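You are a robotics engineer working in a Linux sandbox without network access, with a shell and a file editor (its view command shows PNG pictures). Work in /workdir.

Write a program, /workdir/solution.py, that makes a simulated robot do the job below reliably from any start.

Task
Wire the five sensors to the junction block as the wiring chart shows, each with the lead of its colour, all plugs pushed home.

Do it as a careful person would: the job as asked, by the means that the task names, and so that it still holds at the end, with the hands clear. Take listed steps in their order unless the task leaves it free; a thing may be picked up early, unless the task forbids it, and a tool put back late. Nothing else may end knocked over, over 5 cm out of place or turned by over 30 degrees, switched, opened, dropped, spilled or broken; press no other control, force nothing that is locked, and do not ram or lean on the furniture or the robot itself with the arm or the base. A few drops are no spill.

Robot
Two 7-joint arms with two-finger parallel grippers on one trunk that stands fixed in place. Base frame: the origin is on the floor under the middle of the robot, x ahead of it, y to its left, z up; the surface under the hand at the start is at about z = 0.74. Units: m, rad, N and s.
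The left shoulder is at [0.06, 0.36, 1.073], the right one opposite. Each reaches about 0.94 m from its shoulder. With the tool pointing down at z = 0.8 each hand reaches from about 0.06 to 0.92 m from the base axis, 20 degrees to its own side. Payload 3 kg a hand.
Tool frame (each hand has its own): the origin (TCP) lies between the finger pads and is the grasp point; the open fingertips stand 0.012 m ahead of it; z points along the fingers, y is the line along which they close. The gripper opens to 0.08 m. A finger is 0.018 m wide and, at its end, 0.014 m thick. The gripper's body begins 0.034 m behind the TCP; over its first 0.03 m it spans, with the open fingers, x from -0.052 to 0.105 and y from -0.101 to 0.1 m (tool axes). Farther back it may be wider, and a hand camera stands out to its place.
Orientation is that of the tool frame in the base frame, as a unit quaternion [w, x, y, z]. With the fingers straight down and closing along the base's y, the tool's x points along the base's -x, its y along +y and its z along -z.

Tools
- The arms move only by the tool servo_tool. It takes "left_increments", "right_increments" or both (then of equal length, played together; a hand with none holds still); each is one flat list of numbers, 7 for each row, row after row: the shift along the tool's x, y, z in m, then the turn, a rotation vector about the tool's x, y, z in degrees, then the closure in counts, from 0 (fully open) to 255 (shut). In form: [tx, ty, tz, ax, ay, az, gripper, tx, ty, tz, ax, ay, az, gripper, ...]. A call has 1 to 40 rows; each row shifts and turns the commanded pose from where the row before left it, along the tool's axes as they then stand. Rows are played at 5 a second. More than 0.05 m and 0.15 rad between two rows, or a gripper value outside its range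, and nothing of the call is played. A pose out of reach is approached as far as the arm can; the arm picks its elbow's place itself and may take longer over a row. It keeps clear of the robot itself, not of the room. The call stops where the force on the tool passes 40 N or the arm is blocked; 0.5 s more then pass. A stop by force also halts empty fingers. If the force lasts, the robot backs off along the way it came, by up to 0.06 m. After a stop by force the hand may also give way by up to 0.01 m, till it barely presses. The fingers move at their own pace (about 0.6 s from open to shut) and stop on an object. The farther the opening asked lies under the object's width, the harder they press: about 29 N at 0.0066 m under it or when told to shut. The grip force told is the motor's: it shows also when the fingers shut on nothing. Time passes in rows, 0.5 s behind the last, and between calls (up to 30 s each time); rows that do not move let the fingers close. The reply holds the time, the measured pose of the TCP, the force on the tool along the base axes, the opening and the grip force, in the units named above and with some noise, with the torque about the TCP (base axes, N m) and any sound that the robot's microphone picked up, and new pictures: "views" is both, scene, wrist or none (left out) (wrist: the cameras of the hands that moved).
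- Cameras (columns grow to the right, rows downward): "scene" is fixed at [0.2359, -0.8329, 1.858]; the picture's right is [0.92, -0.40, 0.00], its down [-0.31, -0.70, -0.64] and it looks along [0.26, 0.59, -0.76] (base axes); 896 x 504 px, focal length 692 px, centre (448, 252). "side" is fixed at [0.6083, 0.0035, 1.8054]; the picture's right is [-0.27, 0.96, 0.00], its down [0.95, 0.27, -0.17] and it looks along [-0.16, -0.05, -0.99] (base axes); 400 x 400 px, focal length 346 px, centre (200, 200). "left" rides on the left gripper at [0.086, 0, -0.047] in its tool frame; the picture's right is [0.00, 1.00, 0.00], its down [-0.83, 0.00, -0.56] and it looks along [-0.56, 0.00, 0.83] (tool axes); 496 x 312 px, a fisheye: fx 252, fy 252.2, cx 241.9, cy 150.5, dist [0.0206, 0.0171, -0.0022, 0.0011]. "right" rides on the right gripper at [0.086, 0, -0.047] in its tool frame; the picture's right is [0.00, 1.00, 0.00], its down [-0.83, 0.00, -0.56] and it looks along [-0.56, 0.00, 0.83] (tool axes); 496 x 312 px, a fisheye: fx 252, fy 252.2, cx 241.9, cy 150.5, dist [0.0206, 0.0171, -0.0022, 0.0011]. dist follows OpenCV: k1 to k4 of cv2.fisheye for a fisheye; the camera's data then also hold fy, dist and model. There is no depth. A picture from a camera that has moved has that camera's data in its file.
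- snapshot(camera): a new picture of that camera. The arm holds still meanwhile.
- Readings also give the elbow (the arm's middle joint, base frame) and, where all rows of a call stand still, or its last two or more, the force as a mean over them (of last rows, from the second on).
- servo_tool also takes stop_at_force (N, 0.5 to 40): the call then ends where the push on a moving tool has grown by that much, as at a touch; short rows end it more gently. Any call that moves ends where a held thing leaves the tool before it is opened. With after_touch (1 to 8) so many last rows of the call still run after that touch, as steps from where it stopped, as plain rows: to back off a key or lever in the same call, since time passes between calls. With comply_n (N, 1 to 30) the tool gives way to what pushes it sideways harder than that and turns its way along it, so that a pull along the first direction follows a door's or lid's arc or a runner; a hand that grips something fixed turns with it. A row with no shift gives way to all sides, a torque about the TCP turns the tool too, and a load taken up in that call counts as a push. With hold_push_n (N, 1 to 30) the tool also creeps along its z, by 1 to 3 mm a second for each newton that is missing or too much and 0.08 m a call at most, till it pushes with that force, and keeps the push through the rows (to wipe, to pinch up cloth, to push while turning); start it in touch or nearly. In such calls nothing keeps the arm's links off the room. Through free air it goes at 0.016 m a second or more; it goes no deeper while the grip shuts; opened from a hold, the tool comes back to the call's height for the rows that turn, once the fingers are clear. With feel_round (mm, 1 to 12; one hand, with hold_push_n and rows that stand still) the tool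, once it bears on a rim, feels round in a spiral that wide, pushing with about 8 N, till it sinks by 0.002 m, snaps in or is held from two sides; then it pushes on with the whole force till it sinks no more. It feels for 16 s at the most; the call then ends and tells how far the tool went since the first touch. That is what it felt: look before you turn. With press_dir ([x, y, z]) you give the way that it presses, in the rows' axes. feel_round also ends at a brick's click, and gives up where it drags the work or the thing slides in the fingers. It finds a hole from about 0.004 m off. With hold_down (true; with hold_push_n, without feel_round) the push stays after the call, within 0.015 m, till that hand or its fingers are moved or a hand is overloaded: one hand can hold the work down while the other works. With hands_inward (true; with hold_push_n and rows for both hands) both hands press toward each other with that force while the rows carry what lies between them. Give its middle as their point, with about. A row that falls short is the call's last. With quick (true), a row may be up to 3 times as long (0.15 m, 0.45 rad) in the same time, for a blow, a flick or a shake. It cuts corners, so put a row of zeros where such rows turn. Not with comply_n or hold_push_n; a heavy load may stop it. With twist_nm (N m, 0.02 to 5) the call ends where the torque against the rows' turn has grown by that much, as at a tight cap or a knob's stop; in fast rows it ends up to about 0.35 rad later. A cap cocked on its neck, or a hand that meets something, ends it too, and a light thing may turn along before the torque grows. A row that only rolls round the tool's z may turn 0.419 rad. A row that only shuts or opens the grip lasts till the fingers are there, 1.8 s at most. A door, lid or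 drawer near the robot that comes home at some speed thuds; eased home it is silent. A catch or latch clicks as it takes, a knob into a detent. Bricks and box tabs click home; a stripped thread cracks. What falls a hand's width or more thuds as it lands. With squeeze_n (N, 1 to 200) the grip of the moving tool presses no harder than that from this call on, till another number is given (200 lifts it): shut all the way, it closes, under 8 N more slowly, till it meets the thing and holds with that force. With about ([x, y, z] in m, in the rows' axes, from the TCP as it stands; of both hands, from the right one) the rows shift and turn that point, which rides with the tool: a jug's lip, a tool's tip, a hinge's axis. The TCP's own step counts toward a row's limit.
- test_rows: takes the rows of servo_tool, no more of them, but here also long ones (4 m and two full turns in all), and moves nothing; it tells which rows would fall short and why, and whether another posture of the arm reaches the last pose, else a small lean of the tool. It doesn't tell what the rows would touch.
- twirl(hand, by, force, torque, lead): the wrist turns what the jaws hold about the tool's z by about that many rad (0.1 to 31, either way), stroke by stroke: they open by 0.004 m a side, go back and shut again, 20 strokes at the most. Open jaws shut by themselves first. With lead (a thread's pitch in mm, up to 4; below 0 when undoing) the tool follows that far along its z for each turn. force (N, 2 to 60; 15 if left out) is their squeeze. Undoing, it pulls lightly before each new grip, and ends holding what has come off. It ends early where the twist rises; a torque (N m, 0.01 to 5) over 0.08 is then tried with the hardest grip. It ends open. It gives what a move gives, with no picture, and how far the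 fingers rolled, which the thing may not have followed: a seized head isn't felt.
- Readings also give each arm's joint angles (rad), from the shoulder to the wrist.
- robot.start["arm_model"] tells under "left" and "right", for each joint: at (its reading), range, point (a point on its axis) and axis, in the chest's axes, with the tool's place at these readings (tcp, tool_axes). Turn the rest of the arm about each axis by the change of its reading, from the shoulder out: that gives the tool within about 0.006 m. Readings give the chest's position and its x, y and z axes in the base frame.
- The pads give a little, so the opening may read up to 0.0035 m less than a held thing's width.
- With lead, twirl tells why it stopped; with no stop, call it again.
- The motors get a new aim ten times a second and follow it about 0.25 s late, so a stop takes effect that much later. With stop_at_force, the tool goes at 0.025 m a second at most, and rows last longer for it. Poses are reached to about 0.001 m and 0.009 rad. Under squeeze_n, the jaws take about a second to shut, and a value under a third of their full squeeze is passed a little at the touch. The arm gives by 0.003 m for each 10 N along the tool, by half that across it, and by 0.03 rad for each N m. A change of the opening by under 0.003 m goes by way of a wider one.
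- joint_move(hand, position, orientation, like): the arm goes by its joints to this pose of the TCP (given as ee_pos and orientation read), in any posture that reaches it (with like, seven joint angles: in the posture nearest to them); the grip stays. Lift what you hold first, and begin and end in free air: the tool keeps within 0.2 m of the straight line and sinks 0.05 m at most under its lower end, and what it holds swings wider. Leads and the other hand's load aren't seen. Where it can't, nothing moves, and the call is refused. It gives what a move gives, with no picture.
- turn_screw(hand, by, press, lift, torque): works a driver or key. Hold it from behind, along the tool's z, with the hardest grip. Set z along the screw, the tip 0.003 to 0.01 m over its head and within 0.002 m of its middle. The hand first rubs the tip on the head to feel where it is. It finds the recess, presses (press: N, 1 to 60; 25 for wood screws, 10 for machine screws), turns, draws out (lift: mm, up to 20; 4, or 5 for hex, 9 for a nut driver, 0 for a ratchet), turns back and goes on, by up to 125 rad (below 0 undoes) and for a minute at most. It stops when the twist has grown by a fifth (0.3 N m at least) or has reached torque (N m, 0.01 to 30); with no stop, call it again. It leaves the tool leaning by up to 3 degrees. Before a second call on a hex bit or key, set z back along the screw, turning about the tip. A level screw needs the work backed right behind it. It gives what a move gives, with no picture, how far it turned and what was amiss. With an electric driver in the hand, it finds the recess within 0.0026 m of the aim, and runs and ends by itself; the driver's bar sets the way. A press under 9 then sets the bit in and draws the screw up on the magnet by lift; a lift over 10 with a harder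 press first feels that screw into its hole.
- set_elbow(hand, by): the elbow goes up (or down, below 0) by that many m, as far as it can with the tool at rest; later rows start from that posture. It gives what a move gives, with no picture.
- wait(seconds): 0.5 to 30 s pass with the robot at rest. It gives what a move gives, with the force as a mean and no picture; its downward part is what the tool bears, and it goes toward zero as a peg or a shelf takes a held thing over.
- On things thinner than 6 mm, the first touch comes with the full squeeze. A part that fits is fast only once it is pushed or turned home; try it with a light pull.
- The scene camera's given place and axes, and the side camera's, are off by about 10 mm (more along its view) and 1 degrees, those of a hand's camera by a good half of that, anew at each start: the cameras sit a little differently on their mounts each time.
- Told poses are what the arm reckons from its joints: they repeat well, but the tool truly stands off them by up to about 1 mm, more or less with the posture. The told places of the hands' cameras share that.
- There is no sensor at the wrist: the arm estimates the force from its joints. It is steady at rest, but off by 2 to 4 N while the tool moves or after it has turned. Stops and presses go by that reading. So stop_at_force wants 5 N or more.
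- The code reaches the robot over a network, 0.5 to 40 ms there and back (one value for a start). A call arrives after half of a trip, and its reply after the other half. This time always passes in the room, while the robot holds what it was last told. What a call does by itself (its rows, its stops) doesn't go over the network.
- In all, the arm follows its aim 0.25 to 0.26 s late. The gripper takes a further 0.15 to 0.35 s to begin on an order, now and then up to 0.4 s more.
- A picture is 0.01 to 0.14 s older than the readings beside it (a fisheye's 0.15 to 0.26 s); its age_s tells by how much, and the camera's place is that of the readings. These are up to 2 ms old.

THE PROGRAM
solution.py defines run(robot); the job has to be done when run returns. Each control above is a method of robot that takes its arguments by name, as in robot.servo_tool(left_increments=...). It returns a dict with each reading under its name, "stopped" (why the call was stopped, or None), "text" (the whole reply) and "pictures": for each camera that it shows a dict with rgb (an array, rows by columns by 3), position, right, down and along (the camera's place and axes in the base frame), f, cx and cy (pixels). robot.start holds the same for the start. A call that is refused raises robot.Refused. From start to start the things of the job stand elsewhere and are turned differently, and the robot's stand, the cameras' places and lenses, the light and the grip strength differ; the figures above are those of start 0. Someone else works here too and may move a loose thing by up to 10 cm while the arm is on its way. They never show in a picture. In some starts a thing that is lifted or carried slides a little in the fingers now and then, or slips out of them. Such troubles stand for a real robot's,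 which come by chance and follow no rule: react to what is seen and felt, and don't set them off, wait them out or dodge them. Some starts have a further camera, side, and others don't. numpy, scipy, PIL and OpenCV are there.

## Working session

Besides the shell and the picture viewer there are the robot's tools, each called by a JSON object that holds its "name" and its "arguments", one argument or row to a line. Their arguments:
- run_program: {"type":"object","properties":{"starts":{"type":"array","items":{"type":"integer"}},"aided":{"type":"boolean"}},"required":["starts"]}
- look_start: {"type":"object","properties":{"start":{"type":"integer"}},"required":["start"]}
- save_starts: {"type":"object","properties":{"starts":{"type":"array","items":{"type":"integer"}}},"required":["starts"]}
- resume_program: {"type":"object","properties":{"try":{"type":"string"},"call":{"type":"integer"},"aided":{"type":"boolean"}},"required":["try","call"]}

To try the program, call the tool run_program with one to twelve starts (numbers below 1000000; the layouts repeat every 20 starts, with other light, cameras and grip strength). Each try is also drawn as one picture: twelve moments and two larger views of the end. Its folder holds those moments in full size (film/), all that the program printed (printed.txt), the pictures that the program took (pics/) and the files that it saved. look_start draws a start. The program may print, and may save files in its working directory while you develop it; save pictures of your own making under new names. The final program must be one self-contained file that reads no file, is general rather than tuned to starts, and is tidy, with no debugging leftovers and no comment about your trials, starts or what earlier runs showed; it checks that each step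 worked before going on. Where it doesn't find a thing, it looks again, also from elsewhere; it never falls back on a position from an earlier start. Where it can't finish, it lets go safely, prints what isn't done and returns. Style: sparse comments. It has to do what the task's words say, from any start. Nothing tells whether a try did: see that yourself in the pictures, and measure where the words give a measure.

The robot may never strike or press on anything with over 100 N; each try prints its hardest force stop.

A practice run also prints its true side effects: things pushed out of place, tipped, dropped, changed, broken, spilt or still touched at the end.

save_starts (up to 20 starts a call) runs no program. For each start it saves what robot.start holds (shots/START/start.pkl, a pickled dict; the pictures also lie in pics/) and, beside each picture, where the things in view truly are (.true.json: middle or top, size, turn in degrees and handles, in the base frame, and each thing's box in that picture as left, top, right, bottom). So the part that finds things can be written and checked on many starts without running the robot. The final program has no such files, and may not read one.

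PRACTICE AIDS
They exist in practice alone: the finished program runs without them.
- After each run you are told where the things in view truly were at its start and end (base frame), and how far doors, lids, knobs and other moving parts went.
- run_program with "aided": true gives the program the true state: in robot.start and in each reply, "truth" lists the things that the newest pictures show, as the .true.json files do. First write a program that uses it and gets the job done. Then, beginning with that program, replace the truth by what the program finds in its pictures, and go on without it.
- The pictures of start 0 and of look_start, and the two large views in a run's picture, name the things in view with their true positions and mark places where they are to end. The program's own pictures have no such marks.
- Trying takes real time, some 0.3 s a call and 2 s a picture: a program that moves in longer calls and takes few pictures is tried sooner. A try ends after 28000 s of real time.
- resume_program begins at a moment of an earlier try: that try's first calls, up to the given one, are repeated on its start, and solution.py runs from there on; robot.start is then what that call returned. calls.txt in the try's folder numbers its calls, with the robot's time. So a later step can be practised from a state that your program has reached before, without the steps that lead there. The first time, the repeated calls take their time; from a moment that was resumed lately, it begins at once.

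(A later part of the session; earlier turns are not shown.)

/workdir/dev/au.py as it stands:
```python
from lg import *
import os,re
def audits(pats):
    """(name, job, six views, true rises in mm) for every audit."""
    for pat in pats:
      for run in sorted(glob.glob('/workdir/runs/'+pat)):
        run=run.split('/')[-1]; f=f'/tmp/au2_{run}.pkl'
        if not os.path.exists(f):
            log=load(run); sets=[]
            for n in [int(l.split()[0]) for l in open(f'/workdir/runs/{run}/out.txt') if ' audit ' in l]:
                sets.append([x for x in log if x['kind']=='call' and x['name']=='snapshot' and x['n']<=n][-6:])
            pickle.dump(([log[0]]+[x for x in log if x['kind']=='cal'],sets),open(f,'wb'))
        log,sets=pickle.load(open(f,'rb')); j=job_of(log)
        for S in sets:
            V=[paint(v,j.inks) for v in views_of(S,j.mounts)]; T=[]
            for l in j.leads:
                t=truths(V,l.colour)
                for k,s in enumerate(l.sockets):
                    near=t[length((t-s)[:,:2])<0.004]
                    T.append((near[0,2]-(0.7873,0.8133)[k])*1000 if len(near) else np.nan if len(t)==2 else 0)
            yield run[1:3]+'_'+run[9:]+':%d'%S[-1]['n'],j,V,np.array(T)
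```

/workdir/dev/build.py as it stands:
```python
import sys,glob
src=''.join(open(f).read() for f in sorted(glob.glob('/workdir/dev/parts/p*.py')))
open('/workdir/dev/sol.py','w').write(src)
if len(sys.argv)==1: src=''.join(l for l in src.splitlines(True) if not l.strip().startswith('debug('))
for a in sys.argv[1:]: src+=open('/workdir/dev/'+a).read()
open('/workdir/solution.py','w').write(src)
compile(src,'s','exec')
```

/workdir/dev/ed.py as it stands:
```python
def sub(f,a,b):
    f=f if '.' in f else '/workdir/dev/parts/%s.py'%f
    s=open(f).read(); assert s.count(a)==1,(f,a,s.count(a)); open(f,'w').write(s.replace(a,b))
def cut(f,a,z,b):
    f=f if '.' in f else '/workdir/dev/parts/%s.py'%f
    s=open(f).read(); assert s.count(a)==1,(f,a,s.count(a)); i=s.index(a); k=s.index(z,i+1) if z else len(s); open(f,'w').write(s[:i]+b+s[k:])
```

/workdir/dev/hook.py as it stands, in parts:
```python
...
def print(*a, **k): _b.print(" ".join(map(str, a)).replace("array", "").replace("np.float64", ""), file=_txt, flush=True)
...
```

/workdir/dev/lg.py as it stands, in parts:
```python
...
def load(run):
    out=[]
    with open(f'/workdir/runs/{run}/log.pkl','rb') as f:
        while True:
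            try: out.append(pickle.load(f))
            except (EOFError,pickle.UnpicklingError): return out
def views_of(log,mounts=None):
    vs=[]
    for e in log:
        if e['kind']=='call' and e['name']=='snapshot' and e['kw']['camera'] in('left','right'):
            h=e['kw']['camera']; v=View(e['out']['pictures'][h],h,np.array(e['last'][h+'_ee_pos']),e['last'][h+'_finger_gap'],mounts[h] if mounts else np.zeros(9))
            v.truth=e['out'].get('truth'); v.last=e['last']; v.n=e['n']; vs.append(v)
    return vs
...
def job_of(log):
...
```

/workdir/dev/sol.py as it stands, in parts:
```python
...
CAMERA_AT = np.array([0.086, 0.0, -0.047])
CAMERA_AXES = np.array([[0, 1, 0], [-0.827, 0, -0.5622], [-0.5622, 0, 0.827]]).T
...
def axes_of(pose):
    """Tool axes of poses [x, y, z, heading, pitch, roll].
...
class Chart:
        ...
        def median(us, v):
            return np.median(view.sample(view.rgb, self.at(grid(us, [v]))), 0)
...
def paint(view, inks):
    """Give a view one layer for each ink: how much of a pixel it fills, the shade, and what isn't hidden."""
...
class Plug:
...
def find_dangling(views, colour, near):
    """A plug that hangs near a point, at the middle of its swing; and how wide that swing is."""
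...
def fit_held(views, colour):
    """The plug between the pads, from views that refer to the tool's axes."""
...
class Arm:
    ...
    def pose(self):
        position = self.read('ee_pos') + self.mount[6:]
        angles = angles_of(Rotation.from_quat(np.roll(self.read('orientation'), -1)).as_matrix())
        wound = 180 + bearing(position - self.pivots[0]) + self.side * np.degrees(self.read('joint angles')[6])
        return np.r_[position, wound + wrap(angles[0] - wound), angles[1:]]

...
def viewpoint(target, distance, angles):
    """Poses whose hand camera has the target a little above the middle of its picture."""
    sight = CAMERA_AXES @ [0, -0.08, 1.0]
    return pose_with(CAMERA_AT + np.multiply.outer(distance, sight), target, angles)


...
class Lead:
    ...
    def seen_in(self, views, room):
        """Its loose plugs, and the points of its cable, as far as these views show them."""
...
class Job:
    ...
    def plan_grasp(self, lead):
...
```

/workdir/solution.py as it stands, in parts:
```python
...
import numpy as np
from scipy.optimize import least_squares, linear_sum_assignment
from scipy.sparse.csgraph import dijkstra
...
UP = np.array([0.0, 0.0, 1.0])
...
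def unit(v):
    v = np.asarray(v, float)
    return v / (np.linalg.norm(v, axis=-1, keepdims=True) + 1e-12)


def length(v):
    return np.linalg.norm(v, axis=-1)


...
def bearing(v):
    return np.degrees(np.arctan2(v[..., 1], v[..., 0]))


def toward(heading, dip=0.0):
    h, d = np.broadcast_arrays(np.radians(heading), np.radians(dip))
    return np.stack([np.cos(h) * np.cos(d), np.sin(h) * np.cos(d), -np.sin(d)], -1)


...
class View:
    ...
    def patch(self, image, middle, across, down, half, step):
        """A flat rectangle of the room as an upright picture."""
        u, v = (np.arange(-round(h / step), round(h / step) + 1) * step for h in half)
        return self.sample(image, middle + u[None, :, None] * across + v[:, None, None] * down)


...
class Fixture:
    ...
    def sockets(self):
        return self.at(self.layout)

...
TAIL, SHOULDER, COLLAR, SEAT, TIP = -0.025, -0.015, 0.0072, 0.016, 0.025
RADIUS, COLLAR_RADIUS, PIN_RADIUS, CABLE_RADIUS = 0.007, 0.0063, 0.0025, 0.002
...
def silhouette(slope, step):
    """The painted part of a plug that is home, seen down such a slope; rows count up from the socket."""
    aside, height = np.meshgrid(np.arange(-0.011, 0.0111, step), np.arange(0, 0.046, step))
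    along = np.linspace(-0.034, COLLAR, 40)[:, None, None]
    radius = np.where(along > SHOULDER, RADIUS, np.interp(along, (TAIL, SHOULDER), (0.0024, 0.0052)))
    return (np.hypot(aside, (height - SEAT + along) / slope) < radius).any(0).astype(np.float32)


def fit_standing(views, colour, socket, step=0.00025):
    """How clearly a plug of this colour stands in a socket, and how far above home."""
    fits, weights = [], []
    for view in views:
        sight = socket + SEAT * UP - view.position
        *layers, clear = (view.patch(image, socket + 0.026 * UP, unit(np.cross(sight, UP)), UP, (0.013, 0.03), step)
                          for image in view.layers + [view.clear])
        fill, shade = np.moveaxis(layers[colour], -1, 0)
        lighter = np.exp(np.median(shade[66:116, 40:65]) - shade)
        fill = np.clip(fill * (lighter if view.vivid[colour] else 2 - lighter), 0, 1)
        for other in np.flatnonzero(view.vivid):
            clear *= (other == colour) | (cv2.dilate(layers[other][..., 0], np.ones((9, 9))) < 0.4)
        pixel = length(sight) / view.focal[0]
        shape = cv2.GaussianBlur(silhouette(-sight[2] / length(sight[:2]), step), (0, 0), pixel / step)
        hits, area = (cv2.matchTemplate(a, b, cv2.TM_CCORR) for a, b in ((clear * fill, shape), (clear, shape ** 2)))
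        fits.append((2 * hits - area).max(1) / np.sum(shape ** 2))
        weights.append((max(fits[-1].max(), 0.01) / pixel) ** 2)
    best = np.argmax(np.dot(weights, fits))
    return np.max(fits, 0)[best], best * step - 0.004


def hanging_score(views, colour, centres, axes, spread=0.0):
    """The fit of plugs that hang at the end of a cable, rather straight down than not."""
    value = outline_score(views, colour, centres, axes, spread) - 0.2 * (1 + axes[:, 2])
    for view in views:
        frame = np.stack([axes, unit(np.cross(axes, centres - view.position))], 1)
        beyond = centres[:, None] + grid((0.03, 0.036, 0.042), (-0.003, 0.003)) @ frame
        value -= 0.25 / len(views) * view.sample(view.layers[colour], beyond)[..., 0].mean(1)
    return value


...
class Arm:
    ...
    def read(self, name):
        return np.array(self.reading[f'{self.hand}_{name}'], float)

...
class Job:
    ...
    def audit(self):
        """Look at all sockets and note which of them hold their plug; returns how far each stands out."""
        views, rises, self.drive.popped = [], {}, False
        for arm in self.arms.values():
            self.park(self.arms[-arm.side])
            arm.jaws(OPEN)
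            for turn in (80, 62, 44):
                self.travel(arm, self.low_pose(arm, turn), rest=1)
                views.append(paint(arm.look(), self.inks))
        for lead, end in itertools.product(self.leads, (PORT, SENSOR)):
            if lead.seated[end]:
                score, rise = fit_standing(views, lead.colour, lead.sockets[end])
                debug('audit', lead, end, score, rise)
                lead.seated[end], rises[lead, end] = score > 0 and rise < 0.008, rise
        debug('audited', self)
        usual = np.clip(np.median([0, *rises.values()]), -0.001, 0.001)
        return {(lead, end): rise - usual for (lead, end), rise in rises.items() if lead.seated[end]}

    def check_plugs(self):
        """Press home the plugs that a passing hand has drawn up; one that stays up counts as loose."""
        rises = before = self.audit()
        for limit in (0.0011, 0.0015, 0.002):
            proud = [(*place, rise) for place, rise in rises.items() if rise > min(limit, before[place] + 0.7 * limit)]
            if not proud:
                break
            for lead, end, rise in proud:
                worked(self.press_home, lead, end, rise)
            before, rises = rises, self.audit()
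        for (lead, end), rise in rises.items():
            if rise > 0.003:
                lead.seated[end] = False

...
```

```bash
cd /workdir/dev; cat > t4.py <<'EOF'
import pickle,numpy as np,cv2,sys
np.set_printoptions(suppress=True,precision=1,linewidth=200)
step=0.00025
def edge(d,mode,W=12,G=7):
    tot=0;c=d['colour']; r0=int(round(np.clip(d['rise'],-2,5)/0.25))
    for p in d['P']:
        if p['one'][0]<0.0: continue
        fills=p['fills'].astype(np.float32); shade=p['shade'].astype(np.float32); rgb=p['rgb'].astype(np.float32); clear=p['clear'].astype(np.float32)
        for o in range(4):
            if o!=c: clear*=cv2.dilate(fills[o],np.ones((9,9)))<0.4
        body=slice(72+r0+14,72+r0+36)
        if mode==0:
            lighter=np.exp(np.median(shade[body,32:57])-shade)
            f=np.clip(fills[c]*(lighter if c<4 else 2-lighter),0,1)
        else:
            ref=np.median(rgb[body,44-W:45+W].reshape(-1,3),0)
            if c<4:
                t=ref-ref.mean(); f=np.clip(rgb@t/(t@t+1e-6),0,1)
            else: f=np.clip(2-rgb.mean(2)/ref.mean(),0,1) if mode==1 else np.clip(1-np.abs(rgb.mean(2)/ref.mean()-1)/1.5,0,1)
            f=f*min(1,np.median(fills[c][body,44-W:45+W]))
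        prof=f[:,44-W:45+W].mean(1); ok=clear[:,44-W:45+W].mean(1)
        k=np.arange(-2*G,2*G+1); k=k*np.exp(-k*k/2/(G/1.5)**2); k/=k[k>0].sum()
        g=np.correlate(prof,k,'same')*np.convolve(ok,np.ones(21)/21,'same')**4
        tot=tot+np.maximum(g,0)**2*(p['one'][0]/p['pixel'])**2
    if np.isscalar(tot): return np.nan
    lo=72+r0-12
    return (np.argmax(tot[lo:lo+25])+lo-72)*0.25
if __name__=='__main__':
  D=pickle.load(open('A1.pkl','rb'))
  T=np.array([d['true'] for d in D]).reshape(-1,10)
  def rep(name,E):
    E=np.array(E).reshape(-1,10); E=E-np.clip(np.nanmedian(E,1,keepdims=True),-1,1); e=E-T
    print(name,'bias',np.nanmean(e,0),'sd %.2f'%np.nanstd(e),'max',np.nanmin(e).round(1),np.nanmax(e).round(1)); print('    proud',np.c_[T[T>1.2],E[T>1.2]].T.round(1).tolist(),'home max',np.sort(E[T<1.2])[-6:])
  rep('old',[d['rise'] for d in D])
  for mode in (0,1,2):
    for W,G in ((12,7),(18,7),(12,4)):
        rep((mode,W,G),[edge(d,mode,W,G) for d in D])
EOF
python3 t4.py | cut -c1-330
```

```text
old bias [-0.  -0.2  0.3  0.2  0.2  0.4 -0.6  0.2 -0.6 -0.5] sd 0.64 max -2.4 1.6
    proud [[2.7, 2.7, 2.7, 3.7, 1.7, 4.7, 1.7, 1.7, 2.7, 2.7, 1.7, 1.7, 2.7], [2.2, 3.0, 1.5, 4.2, 1.0, 5.5, 1.3, 0.9, 2.4, 1.4, 2.8, 0.3, 0.3]] home max [0.7 0.8 0.9 1.2 1.2 1.7]
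(0, 12, 7) bias [-0.2  0.  -0.   0.1  0.2  0.5 -1.1 -1.   0.6  0.4] sd 0.68 max -1.8 1.4
    proud [[2.7, 2.7, 2.7, 3.7, 1.7, 4.7, 1.7, 1.7, 2.7, 2.7, 1.7, 1.7, 2.7], [1.4, 1.4, 0.9, 2.1, 0.5, 3.5, 0.8, 0.2, 2.1, 1.4, 1.2, 1.6, 1.4]] home max [1.  1.  1.  1.  1.1 1.1]
(0, 18, 7) bias [-0.2  0.1  0.1  0.1  0.3  0.6 -1.  -1.   0.6  0.3] sd 0.66 max -1.7 1.3
    proud [[2.7, 2.7, 2.7, 3.7, 1.7, 4.7, 1.7, 1.7, 2.7, 2.7, 1.7, 1.7, 2.7], [1.2, 1.5, 1.0, 2.2, 0.8, 3.5, 0.8, 0.5, 2.1, 1.4, 1.5, 1.5, 1.2]] home max [1.  1.  1.  1.  1.1 1.2]
(0, 12, 4) bias [-0.1  0.1 -0.   0.1  0.2  0.5 -1.  -0.9  0.7  0.4] sd 0.67 max -1.7 1.6
    proud [[2.7, 2.7, 2.7, 3.7, 1.7, 4.7, 1.7, 1.7, 2.7, 2.7, 1.7, 1.7, 2.7], [1.4, 1.4, 1.0, 2.2, 0.5, 3.5, 0.5, 0.2, 2.0, 1.2, 1.4, 1.6, 1.4]] home max [1.1 1.1 1.1 1.2 1.2 1.2]
(1, 12, 7) bias [-0.2  0.1 -0.1  0.  -0.1  0.2 -0.4 -0.4  0.7  0.5] sd 0.54 max -1.4 1.6
    proud [[2.7, 2.7, 2.7, 3.7, 1.7, 4.7, 1.7, 1.7, 2.7, 2.7, 1.7, 1.7, 2.7], [1.8, 2.4, 1.8, 3.0, 1.2, 4.2, 1.5, 1.2, 2.2, 1.8, 1.9, 1.5, 1.2]] home max [1.1 1.1 1.2 1.2 1.2 1.4]
(1, 18, 7) bias [-0.1  0.1 -0.   0.  -0.   0.2 -0.3 -0.3  0.8  0.5] sd 0.51 max -1.4 1.3
    proud [[2.7, 2.7, 2.7, 3.7, 1.7, 4.7, 1.7, 1.7, 2.7, 2.7, 1.7, 1.7, 2.7], [2.0, 2.2, 1.8, 3.0, 1.5, 4.2, 1.6, 1.5, 2.2, 2.0, 2.0, 1.5, 1.2]] home max [1.  1.  1.1 1.1 1.1 1.5]
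(1, 12, 4) bias [-0.2  0.1 -0.1  0.1 -0.1  0.2 -0.3 -0.4  0.8  0.5] sd 0.55 max -1.4 1.7
    proud [[2.7, 2.7, 2.7, 3.7, 1.7, 4.7, 1.7, 1.7, 2.7, 2.7, 1.7, 1.7, 2.7], [1.8, 2.4, 1.8, 3.0, 1.5, 4.0, 1.5, 1.2, 2.2, 1.8, 2.0, 1.5, 1.2]] home max [1.2 1.2 1.2 1.2 1.4 1.4]
(2, 12, 7) bias [-0.2  0.1 -0.1  0.1 -0.1  0.2 -0.3 -0.3  0.6  0.3] sd 0.51 max -1.9 1.4
    proud [[2.7, 2.7, 2.7, 3.7, 1.7, 4.7, 1.7, 1.7, 2.7, 2.7, 1.7, 1.7, 2.7], [1.8, 2.4, 1.8, 3.0, 1.4, 4.4, 1.5, 1.2, 2.2, 1.8, 2.0, 1.2, 0.8]] home max [1.  1.  1.  1.1 1.1 1.4]
(2, 18, 7) bias [-0.1  0.1  0.   0.1  0.   0.2 -0.2 -0.3  0.6  0.2] sd 0.46 max -1.7 1.3
    proud [[2.7, 2.7, 2.7, 3.7, 1.7, 4.7, 1.7, 1.7, 2.7, 2.7, 1.7, 1.7, 2.7], [2.0, 2.2, 1.8, 3.0, 1.6, 4.4, 1.6, 1.5, 2.4, 2.1, 2.1, 1.2, 1.0]] home max [0.9 0.9 0.9 1.  1.2 1.2]
(2, 12, 4) bias [-0.1  0.1 -0.   0.1 -0.1  0.2 -0.3 -0.4  0.6  0.3] sd 0.50 max -1.7 1.4
    proud [[2.7, 2.7, 2.7, 3.7, 1.7, 4.7, 1.7, 1.7, 2.7, 2.7, 1.7, 1.7, 2.7], [1.8, 2.4, 1.8, 3.0, 1.6, 4.1, 1.5, 1.2, 2.2, 1.8, 2.0, 1.2, 1.0]] home max [1.  1.  1.  1.1 1.1 1.1]
```

```bash
cd /workdir/dev; cat > t3.py <<'EOF'
from t4 import *
D=pickle.load(open('A2.pkl','rb'))
ok=np.array([d['score']>0.25 and d['rise']<8 for d in D]).reshape(-1,10)
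R={}
for k,f in (('old',lambda d:d['rise']),('m1',lambda d:edge(d,1,18,7)),('m2',lambda d:edge(d,2,18,7))):
    E=np.where(ok,np.array([f(d) for d in D]).reshape(-1,10),np.nan); m=np.nanmedian(E,1,keepdims=True); E=E-np.clip(m,-1,1); R[k]=E
    med=np.nanmedian(E,0); print(k,'common %.2f+-%.2f'%(m.mean(),m.std()),'med',med,'mad',(1.48*np.nanmedian(np.abs(E-med),0)).round(2).tolist())
for i in range(len(ok)):
    s=['%s%d %.1f/%.1f/%.1f'%('yogpb'[c//2],c%2,*[R[k][i,c] for k in R]) for c in range(10) if max(abs(R[k][i,c]) for k in R)>1.05]
    if s: print(D[10*i]['name'],' | '.join(s))
EOF
python3 t3.py
```

```text
old common -0.05+-0.32 med [ 0.   0.   0.3  0.   0.3  0.  -0.2  1.  -0.4 -0.3] mad [0.19, 0.19, 0.37, 0.37, 0.37, 0.56, 0.37, 0.74, 0.37, 0.37]
m1 common 0.44+-0.37 med [ 0.  -0.1 -0.1 -0.1  0.  -0.1  0.   0.1  0.8  0.4] mad [0.18, 0.37, 0.18, 0.37, 0.37, 0.37, 0.18, 0.55, 0.37, 0.18]
m2 common 0.41+-0.37 med [ 0.   0.  -0.1 -0.1  0.   0.   0.   0.1  0.5  0.1] mad [0.28, 0.37, 0.18, 0.18, 0.37, 0.37, 0.18, 0.55, 0.37, 0.18]
32_202:410 g1 -0.4/-1.4/-1.4 | p1 1.6/0.6/0.6 | b0 -1.6/-0.4/-0.6 | b1 -1.1/-0.9/-1.1
32_203:443 g1 -2.1/0.0/0.0 | b0 -1.6/0.8/0.5 | b1 -1.6/0.5/0.2
32_205:425 p0 -1.5/-0.4/-0.4 | p1 1.2/-0.4/-0.4
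32_206:415 b1 0.0/1.2/1.0
32_207:342 p1 2.0/1.2/1.2
32_207:499 p1 1.5/1.8/1.8
32_207:523 g1 -1.2/-0.2/-0.2 | b0 0.0/1.2/1.0
32_208:455 b0 1.0/2.2/2.0
32_208:480 o1 -1.3/-1.1/-1.1 | b0 0.7/1.9/1.6
32_209:402 p1 1.4/-0.2/-0.2
32_209:426 p1 2.0/-0.2/-0.2
32_209:451 g1 -2.4/0.1/0.1 | p1 1.4/0.1/0.1 | b1 0.1/1.4/0.9
33_212:459 p1 2.2/1.4/1.4
33_212:483 p1 1.2/0.1/0.1
33_213:384 p1 1.1/0.0/0.0
33_214:409 o1 1.4/1.0/1.1 | p1 1.1/0.2/0.4
33_214:444 p1 1.3/0.5/0.5 | b0 -0.3/1.2/1.2
33_216:437 g1 1.3/0.0/0.1
33_216:461 p1 -1.7/-0.4/-0.4 | b0 0.0/1.1/0.9
33_217:469 p1 2.2/3.0/3.0
33_217:629 p1 0.7/1.2/1.2
33_217:761 p1 2.0/1.8/1.9
33_217:785 p1 1.1/0.2/0.2
33_218:465 g1 -0.5/-1.2/-1.2 | p1 0.3/-1.5/-1.5 | b1 -1.2/-0.2/-0.5
33_219:436 b0 0.5/1.8/1.5
33_221:408 p1 2.0/1.9/2.0 | b0 -0.8/1.1/1.0
33_221:432 g1 1.4/-0.4/-0.4
37_222:442 b0 0.4/1.8/1.5 | b1 -1.1/0.2/0.0
37_224:487 p1 1.1/1.0/1.0
37_227:388 p1 1.5/1.8/1.8 | b0 -0.5/1.2/1.0
37_227:412 p1 1.6/1.1/1.1 | b0 -0.4/1.1/1.1 | b1 0.4/1.4/0.9
37_228:459 p1 2.5/1.2/1.2
37_228:484 p1 1.1/0.1/0.1 | b1 0.4/1.4/0.9
37_229:399 p1 0.1/-1.1/-1.0 | b1 -1.4/-0.9/-1.0
37_237:398 p1 1.4/0.1/0.1
37_237:422 p1 1.3/0.2/0.2
37_240:397 o1 1.4/-0.1/-0.1
37_240:422 o1 2.2/-0.1/-0.1 | g1 0.8/1.1/1.1
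37_240:447 o1 1.9/0.0/0.0 | g1 1.1/1.5/1.5
```

```bash
cd /workdir/dev; rm -f A2.pkl; cat > e.py <<'EOF'
from ed import *
cut('p3',"def fit_standing(","def hanging_score(",'''def upright_patch(view, colour, middle, half, step):
    """A rectangle that faces the camera: its picture, one ink's fill, the shade, and what no other lead hides."""
    frame = (middle, unit(np.cross(middle - view.position, UP)), UP, half, step)
    rgb, clear, *layers = (view.patch(image, *frame) for image in (view.rgb, view.clear, *view.layers))
    for other in np.flatnonzero(view.vivid):
        clear *= (other == colour) | (cv2.dilate(layers[other][..., 0], np.ones((9, 9))) < 0.4)
    return rgb, layers[colour][..., 0], layers[colour][..., 1], clear


def paint_edge(view, colour, place, step):
    """How sharply the paint of a standing plug ends at each of 25 heights round a place on its axis."""
    front = place + RADIUS * toward(bearing(view.position - place))
    rgb, fill, _, clear = upright_patch(view, colour, front, (18 * step, 36 * step), step)
    body = np.median(rgb[50:], (0, 1)) + 1e-3
    tint = body - body.mean()
    like = rgb @ tint / (tint @ tint + 1) if view.vivid[colour] else 1 - np.abs(rgb.mean(2) / body.mean() - 1) / 1.5
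    edge = gaussian_filter1d(np.clip(like, 0, 1).mean(1), 5, order=1) * gaussian_filter1d(clear.mean(1), 6) ** 4
    return np.maximum(edge[24:-24], 0) * min(np.median(fill[50:]), 1)


def fit_standing(views, colour, socket, step=0.00025):
    """How clearly a plug of this colour stands in a socket, and how far above home."""
    fits, weights = [], []
    for view in views:
        sight = socket + SEAT * UP - view.position
        _, fill, shade, clear = upright_patch(view, colour, socket + 0.026 * UP, (0.013, 0.03), step)
        lighter = np.exp(np.median(shade[66:116, 40:65]) - shade)
        fill = np.clip(fill * (lighter if view.vivid[colour] else 2 - lighter), 0, 1)
        pixel = length(sight) / view.focal[0]
        shape = cv2.GaussianBlur(silhouette(-sight[2] / length(sight[:2]), step), (0, 0), pixel / step)
        hits, area = (cv2.matchTemplate(a, b, cv2.TM_CCORR) for a, b in ((clear * fill, shape), (clear, shape ** 2)))
        fits.append((2 * hits - area).max(1) / np.sum(shape ** 2))
        weights.append((max(fits[-1].max(), 0.01) / pixel) ** 2)
    best = np.argmax(np.dot(weights, fits))
    rise, changes = best * step - 0.004, np.arange(-12, 13) * step
    edges = [paint_edge(view, colour, socket + (SEAT - COLLAR + rise) * UP, step) ** 2 + 1e-6 for view in views]
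    return np.max(fits, 0)[best], rise + changes[np.argmax(np.dot(weights, edges) * (1 - (changes / 0.007) ** 2))]


''')
sub('p1',"from scipy.optimize","from scipy.ndimage import gaussian_filter1d\nfrom scipy.optimize")
sub('p7',"(0.0011, 0.0015, 0.002)","(0.0011, 0.0012, 0.0015)")
sub('p7',"-0.001, 0.001)\n        return {(lead, end): rise - usual","-0.001, 0.0015)\n        return {(lead, end): rise - usual")
EOF
python3 e.py; python3 build.py; awk 'length>120{print FILENAME": "FNR": "$0}' /workdir/solution.py; cat > t5.py <<'EOF'
from au import *
EE=[];ER=[]
for name,j,V,T in audits(sys.argv[1:]):
    if len(V)<6 or V[0].position[2]>0.97: continue
    aided=V[0].truth is not None
    F=np.array([fit_standing(V,l.colour,l.sockets[end]) for l,end in itertools.product(j.leads,(0,1))])
    E=np.where((F[:,0]>0.2)&(F[:,1]<0.008),F[:,1]*1000,np.nan); E-=np.clip(np.nanmedian(np.r_[0,E]),-1,1.5); EE.append(E)
    if aided: ER.append(E-T)
    s=['%s%d %.1f%s'%('yogpb'[c//2],c%2,E[c],'(%.1f)'%T[c] if aided else '') for c in range(10) if abs(E[c])>1.1 or aided and T[c]>1.2]
    if s: print(name,' '.join(s),end=' || ')
print(); print(np.nanmedian(EE,0).round(1),np.nanmean(ER,0).round(1),np.nanstd(ER))
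EOF
python3 t5.py '021_*' '022_*' '023_*' '031_*' '038_*' '032_*' '033_*' '037_*'
```

```text
21_11:18 p1 2.0(2.7) || 22_11:18 p1 2.5(2.7) || 22_11:49 y1 1.5(0.7) || 23_12:477 p0 2.0(2.7) p1 3.3(3.7) || 23_18:460 p0 1.7(1.7) p1 4.8(4.7) || 23_18:481 p0 1.8(1.7) || 23_18:502 p0 1.2(1.7) || 23_18:646 b1 1.2(0.7) || 31_11:56 y1 2.5(2.7) p1 2.0(2.7) || 38_228:14 p1 2.2(1.7) || 38_228:39 b1 1.3(1.7) || 38_228:64 b1 1.0(2.7) || 32_207:342 p1 1.4 || 32_207:499 p1 1.8 || 32_208:455 b0 2.0 || 32_208:480 b0 1.8 || 33_212:459 p1 1.5 || 33_214:444 b0 1.2 || 33_217:469 p1 2.6 || 33_217:561 p1 1.1 || 33_217:761 p1 2.0 || 33_218:465 p1 -1.2 || 33_219:436 b0 1.8 || 33_221:408 p1 2.0 || 37_222:442 b0 1.5 || 37_227:388 p1 1.5 || 37_227:412 p1 1.2 || 37_228:459 p1 1.3 || 37_229:399 b1 -1.2 || 37_240:447 g1 1.5 || 
[ 0.   0.   0.  -0.   0.  -0.   0.   0.2  0.6  0.2] [-0.   0.1  0.1  0.1  0.1  0.3 -0.2 -0.1  0.7  0.3] 0.4605212740153644
```

```bash
cd /workdir/dev; rm -f A1.pkl; cat > fz.py <<'EOF'
from lg import *
import copy,traceback,warnings
log=load('038_start228'); j=job_of(log); V0=views_of(log,j.mounts)[:6]
def tr(name,f):
    try: r=f(); print('ok',name,end='; ')
    except Setback as e: print('setback',name,end='; ')
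    except Exception: print('FAIL',name,traceback.format_exc()[-500:])
rng=np.random.default_rng(0)
for kind in ('grey','black','noise'):
    def mk(pose,v=V0[0]):
        v=copy.deepcopy(v); v.rgb={'grey':np.full_like(v.rgb,150),'black':v.rgb*0+1,'noise':rng.uniform(0,255,v.rgb.shape).astype(np.float32)}[kind]; v.grey=v.rgb.mean(2)
        v.position=pose[:3]+axes_of(pose)@CAMERA_AT; v.axes=axes_of(pose)@CAMERA_AXES
        return paint(v,j.inks)
    t=np.array([0.55,-0.3,0.77])
    S=[mk(viewpoint(t,0.3,[120,p,r])) for p,r in ((15,-17),(15,17),(42,0))]
    near=np.array([0.55,0,1.0]); H=[mk(viewpoint(near,0.28,[180+a,-20,0])) for a in (40,40,95,95)]
    print('\n',kind)
    for c in (0,4):
        l=j.leads[c]
        tr('seen',lambda:l.seen_in(S,j.room))
        tr('dang',lambda:find_dangling(H,c,near))
        tr('held',lambda:fit_held(H,c))
        tr('stand',lambda:print(fit_standing([mk(viewpoint(l.sockets[1],0.28,[180+a,-30,0])) for a in (40,60)],c,l.sockets[1]),end=''))
        j.scan=lambda *a:S
        tr('plan',lambda:j.plan_grasp(l))
for n in (1,2,5,8,30):
  for plugs in ([],[Plug(np.array([0.5,-0.3,0.747]),toward(0))]):
    l=j.leads[0]; l.plugs=plugs; l.cable=np.array([0.47,-0.3,0.743])+np.arange(n)[:,None]*[-0.002,0,0]
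    j.locate=lambda l:(list(l.plugs),l.cable)
    tr('tiny%d'%n,lambda:j.plan_grasp(l))
l.cable=np.zeros((0,3)); tr('nocable',lambda:j.plan_grasp(l))
EOF
python3 fz.py; python3 mkres.py 037_start228 33333 'j.check_plugs()
j.work()'
```

```text
 grey
ok seen; ok dang; ok held; (np.float32(-1.0), np.float64(-0.004))ok stand; setback plan; ok seen; ok dang; ok held; (np.float32(-1.0), np.float64(-0.004))ok stand; setback plan; 
 black
ok seen; ok dang; ok held; (np.float32(-1.0), np.float64(-0.004))ok stand; setback plan; ok seen; ok dang; ok held; (np.float32(-1.0), np.float64(-0.004))ok stand; setback plan; 
 noise
ok seen; ok dang; ok held; (np.float32(-0.11683175), np.float64(0.01025))ok stand; setback plan; ok seen; ok dang; ok held; (np.float32(-0.123935625), np.float64(0.01025))ok stand; setback plan; setback tiny1; ok tiny1; setback tiny2; ok tiny2; setback tiny5; ok tiny5; setback tiny8; ok tiny8; setback tiny30; ok tiny30; ok nocable; 
```

{"name": "resume_program", "arguments": {
  "try": "037_start228",
  "call": 446,
  "aided": true
}}

```text
start 228: the program ran to its end; ended at 1214 s after 65 calls; force stops 0; side effects: none; picture: runs/039_start228/film.png
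truly, at the start (base frame, m): yellow lead middle [0.587, -0.305, 0.745]; yellow plug middle [0.612, -0.195, 0.747], turned 156.0 degrees; yellow plug middle [0.656, -0.213, 0.747], turned 155.0 degrees; orange lead middle [0.433, 0.284, 0.743]; orange plug middle [0.464, 0.174, 0.747], turned -156.0 degrees; orange plug middle [0.506, 0.197, 0.747], turned 31.0 degrees; green lead middle [0.714, 0.328, 0.745]; green plug middle [0.677, 0.219, 0.747], turned -10.0 degrees; green plug middle [0.725, 0.214, 0.747], turned -7.0 degrees; purple lead middle [0.514, -0.358, 0.744]; purple plug middle [0.422, -0.294, 0.747], turned 45.0 degrees; purple plug middle [0.436, -0.279, 0.747], turned 55.0 degrees; black lead middle [0.668, 0.239, 0.743]; black plug middle [0.61, 0.141, 0.747], turned 157.0 degrees; black plug middle [0.655, 0.126, 0.747], turned -14.0 degrees; wiring chart middle [0.888, 0.052, 0.873], turned -83.0 degrees
truly, at the end (base frame, m): yellow lead middle [0.64, -0.006, 0.861]; yellow plug middle [0.712, 0.07, 0.814], turned 159.0 degrees; yellow plug middle [0.533, 0.022, 0.787], turned 168.0 degrees; orange lead middle [0.659, 0.06, 0.855]; orange plug middle [0.582, 0.022, 0.787], turned 156.0 degrees; orange plug middle [0.712, 0.01, 0.813], turned 44.0 degrees; green lead middle [0.631, -0.12, 0.857]; green plug middle [0.712, -0.05, 0.813], turned 104.0 degrees; green plug middle [0.533, -0.074, 0.787], turned 110.0 degrees; purple lead middle [0.684, -0.012, 0.845]; purple plug middle [0.583, -0.025, 0.788], turned -113.0 degrees; purple plug middle [0.713, -0.109, 0.814], turned -130.0 degrees; black lead middle [0.684, -0.102, 0.835]; black plug middle [0.583, -0.122, 0.788], turned 124.0 degrees; black plug middle [0.712, -0.17, 0.813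], turned -100.0 degrees
64 t=1208 seated 10 tries [0, 0, 0, 0, 0]
```

```bash
cd /workdir/dev; grep -E "audit|again|caught" ../runs/039_start228/out.txt | cut -c1-200; rm -rf parts_v5; cp -r parts parts_v5; python3 build.py; python3 - <<'EOF'
import ast,re,collections
s=open('/workdir/solution.py').read(); t=ast.parse(s)
words=collections.Counter(re.findall(r'[A-Za-z_]\w*',s))
for n in ast.walk(t):
    if isinstance(n,(ast.FunctionDef,ast.ClassDef)) and words[n.name]<2 and not n.name.startswith('__'): print('unused def',n.name)
    if isinstance(n,(ast.Import,ast.ImportFrom)):
        for a in n.names:
            if words[a.asname or a.name]<2: print('unused import',a.name)
    if isinstance(n,ast.FunctionDef):
        st={x.id for x in ast.walk(n) if isinstance(x,ast.Name) and isinstance(x.ctx,ast.Store)}|{a.arg for a in n.args.args}
        ld={x.id for x in ast.walk(n) if isinstance(x,ast.Name) and isinstance(x.ctx,ast.Load)}
        if st-ld-{'_','self'}: print(n.name,st-ld)
ld={x.id for x in ast.walk(t) if isinstance(x,ast.Name) and isinstance(x.ctx,ast.Load)}|{x.attr for x in ast.walk(t) if isinstance(x,ast.Attribute) and isinstance(x.ctx,ast.Load)}
print({x.id for x in ast.walk(t) if isinstance(x,ast.Name) and isinstance(x.ctx,ast.Store)}-ld,{x.attr for x in ast.walk(t) if isinstance(x,ast.Attribute) and isinstance(x.ctx,ast.Store)}-ld)
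print(len(s.splitlines()),[l for l in s.splitlines() if re.search(r'debug|truth|open\(|pickle',l)])
EOF
```

```text
14 t=1089 audit y0+ 0.99 0.5 | y1+ 0.88 1.3 | o0+ 1.05 0.2 | o1+ 0.91 -0.2 | g0+ 0.85 0.5 | g1+ 0.65 0.2 | p0+ 1.06 0.5 | p1+ 1.19 2.3 | b0+ 0.89 0.7 | b1+ 0.83 0.2
19 t=1108 again [ 0.1 -2.   1.1] [ 0.  -3.5  3.3] 0.0133
21 t=1111 again [ 1.2 -1.2 -0.6] [-4.6 -4.5 21.3] 0.0125
24 t=1115 caught [-0.0029 -0.0019 -0.0036] [-1.7 -1.   3.4]
39 t=1148 audit y0+ 0.97 0.5 | y1+ 0.79 1.3 | o0+ 1.02 0.3 | o1+ 0.89 0.0 | g0+ 0.85 0.5 | g1+ 0.79 -0.2 | p0+ 1.02 0.2 | p1+ 1.10 0.8 | b0+ 0.82 1.0 | b1+ 0.83 2.0
44 t=1167 again [ 0.  -0.5 -0.6] [-0.6  0.9 -1. ] 0.0137
46 t=1170 again [ 0.3  0.1 -3. ] [-8.2 -0.1 21.3] 0.0129
64 t=1208 audit y0+ 0.99 0.5 | y1+ 0.75 1.0 | o0+ 1.06 0.0 | o1+ 0.86 0.5 | g0+ 0.87 0.2 | g1+ 0.82 0.3 | p0+ 1.00 0.2 | p1+ 1.08 0.7 | b0+ 0.83 1.0 | b1+ 0.85 -0.2
unused def run
{'_'} set()
1868 []
```

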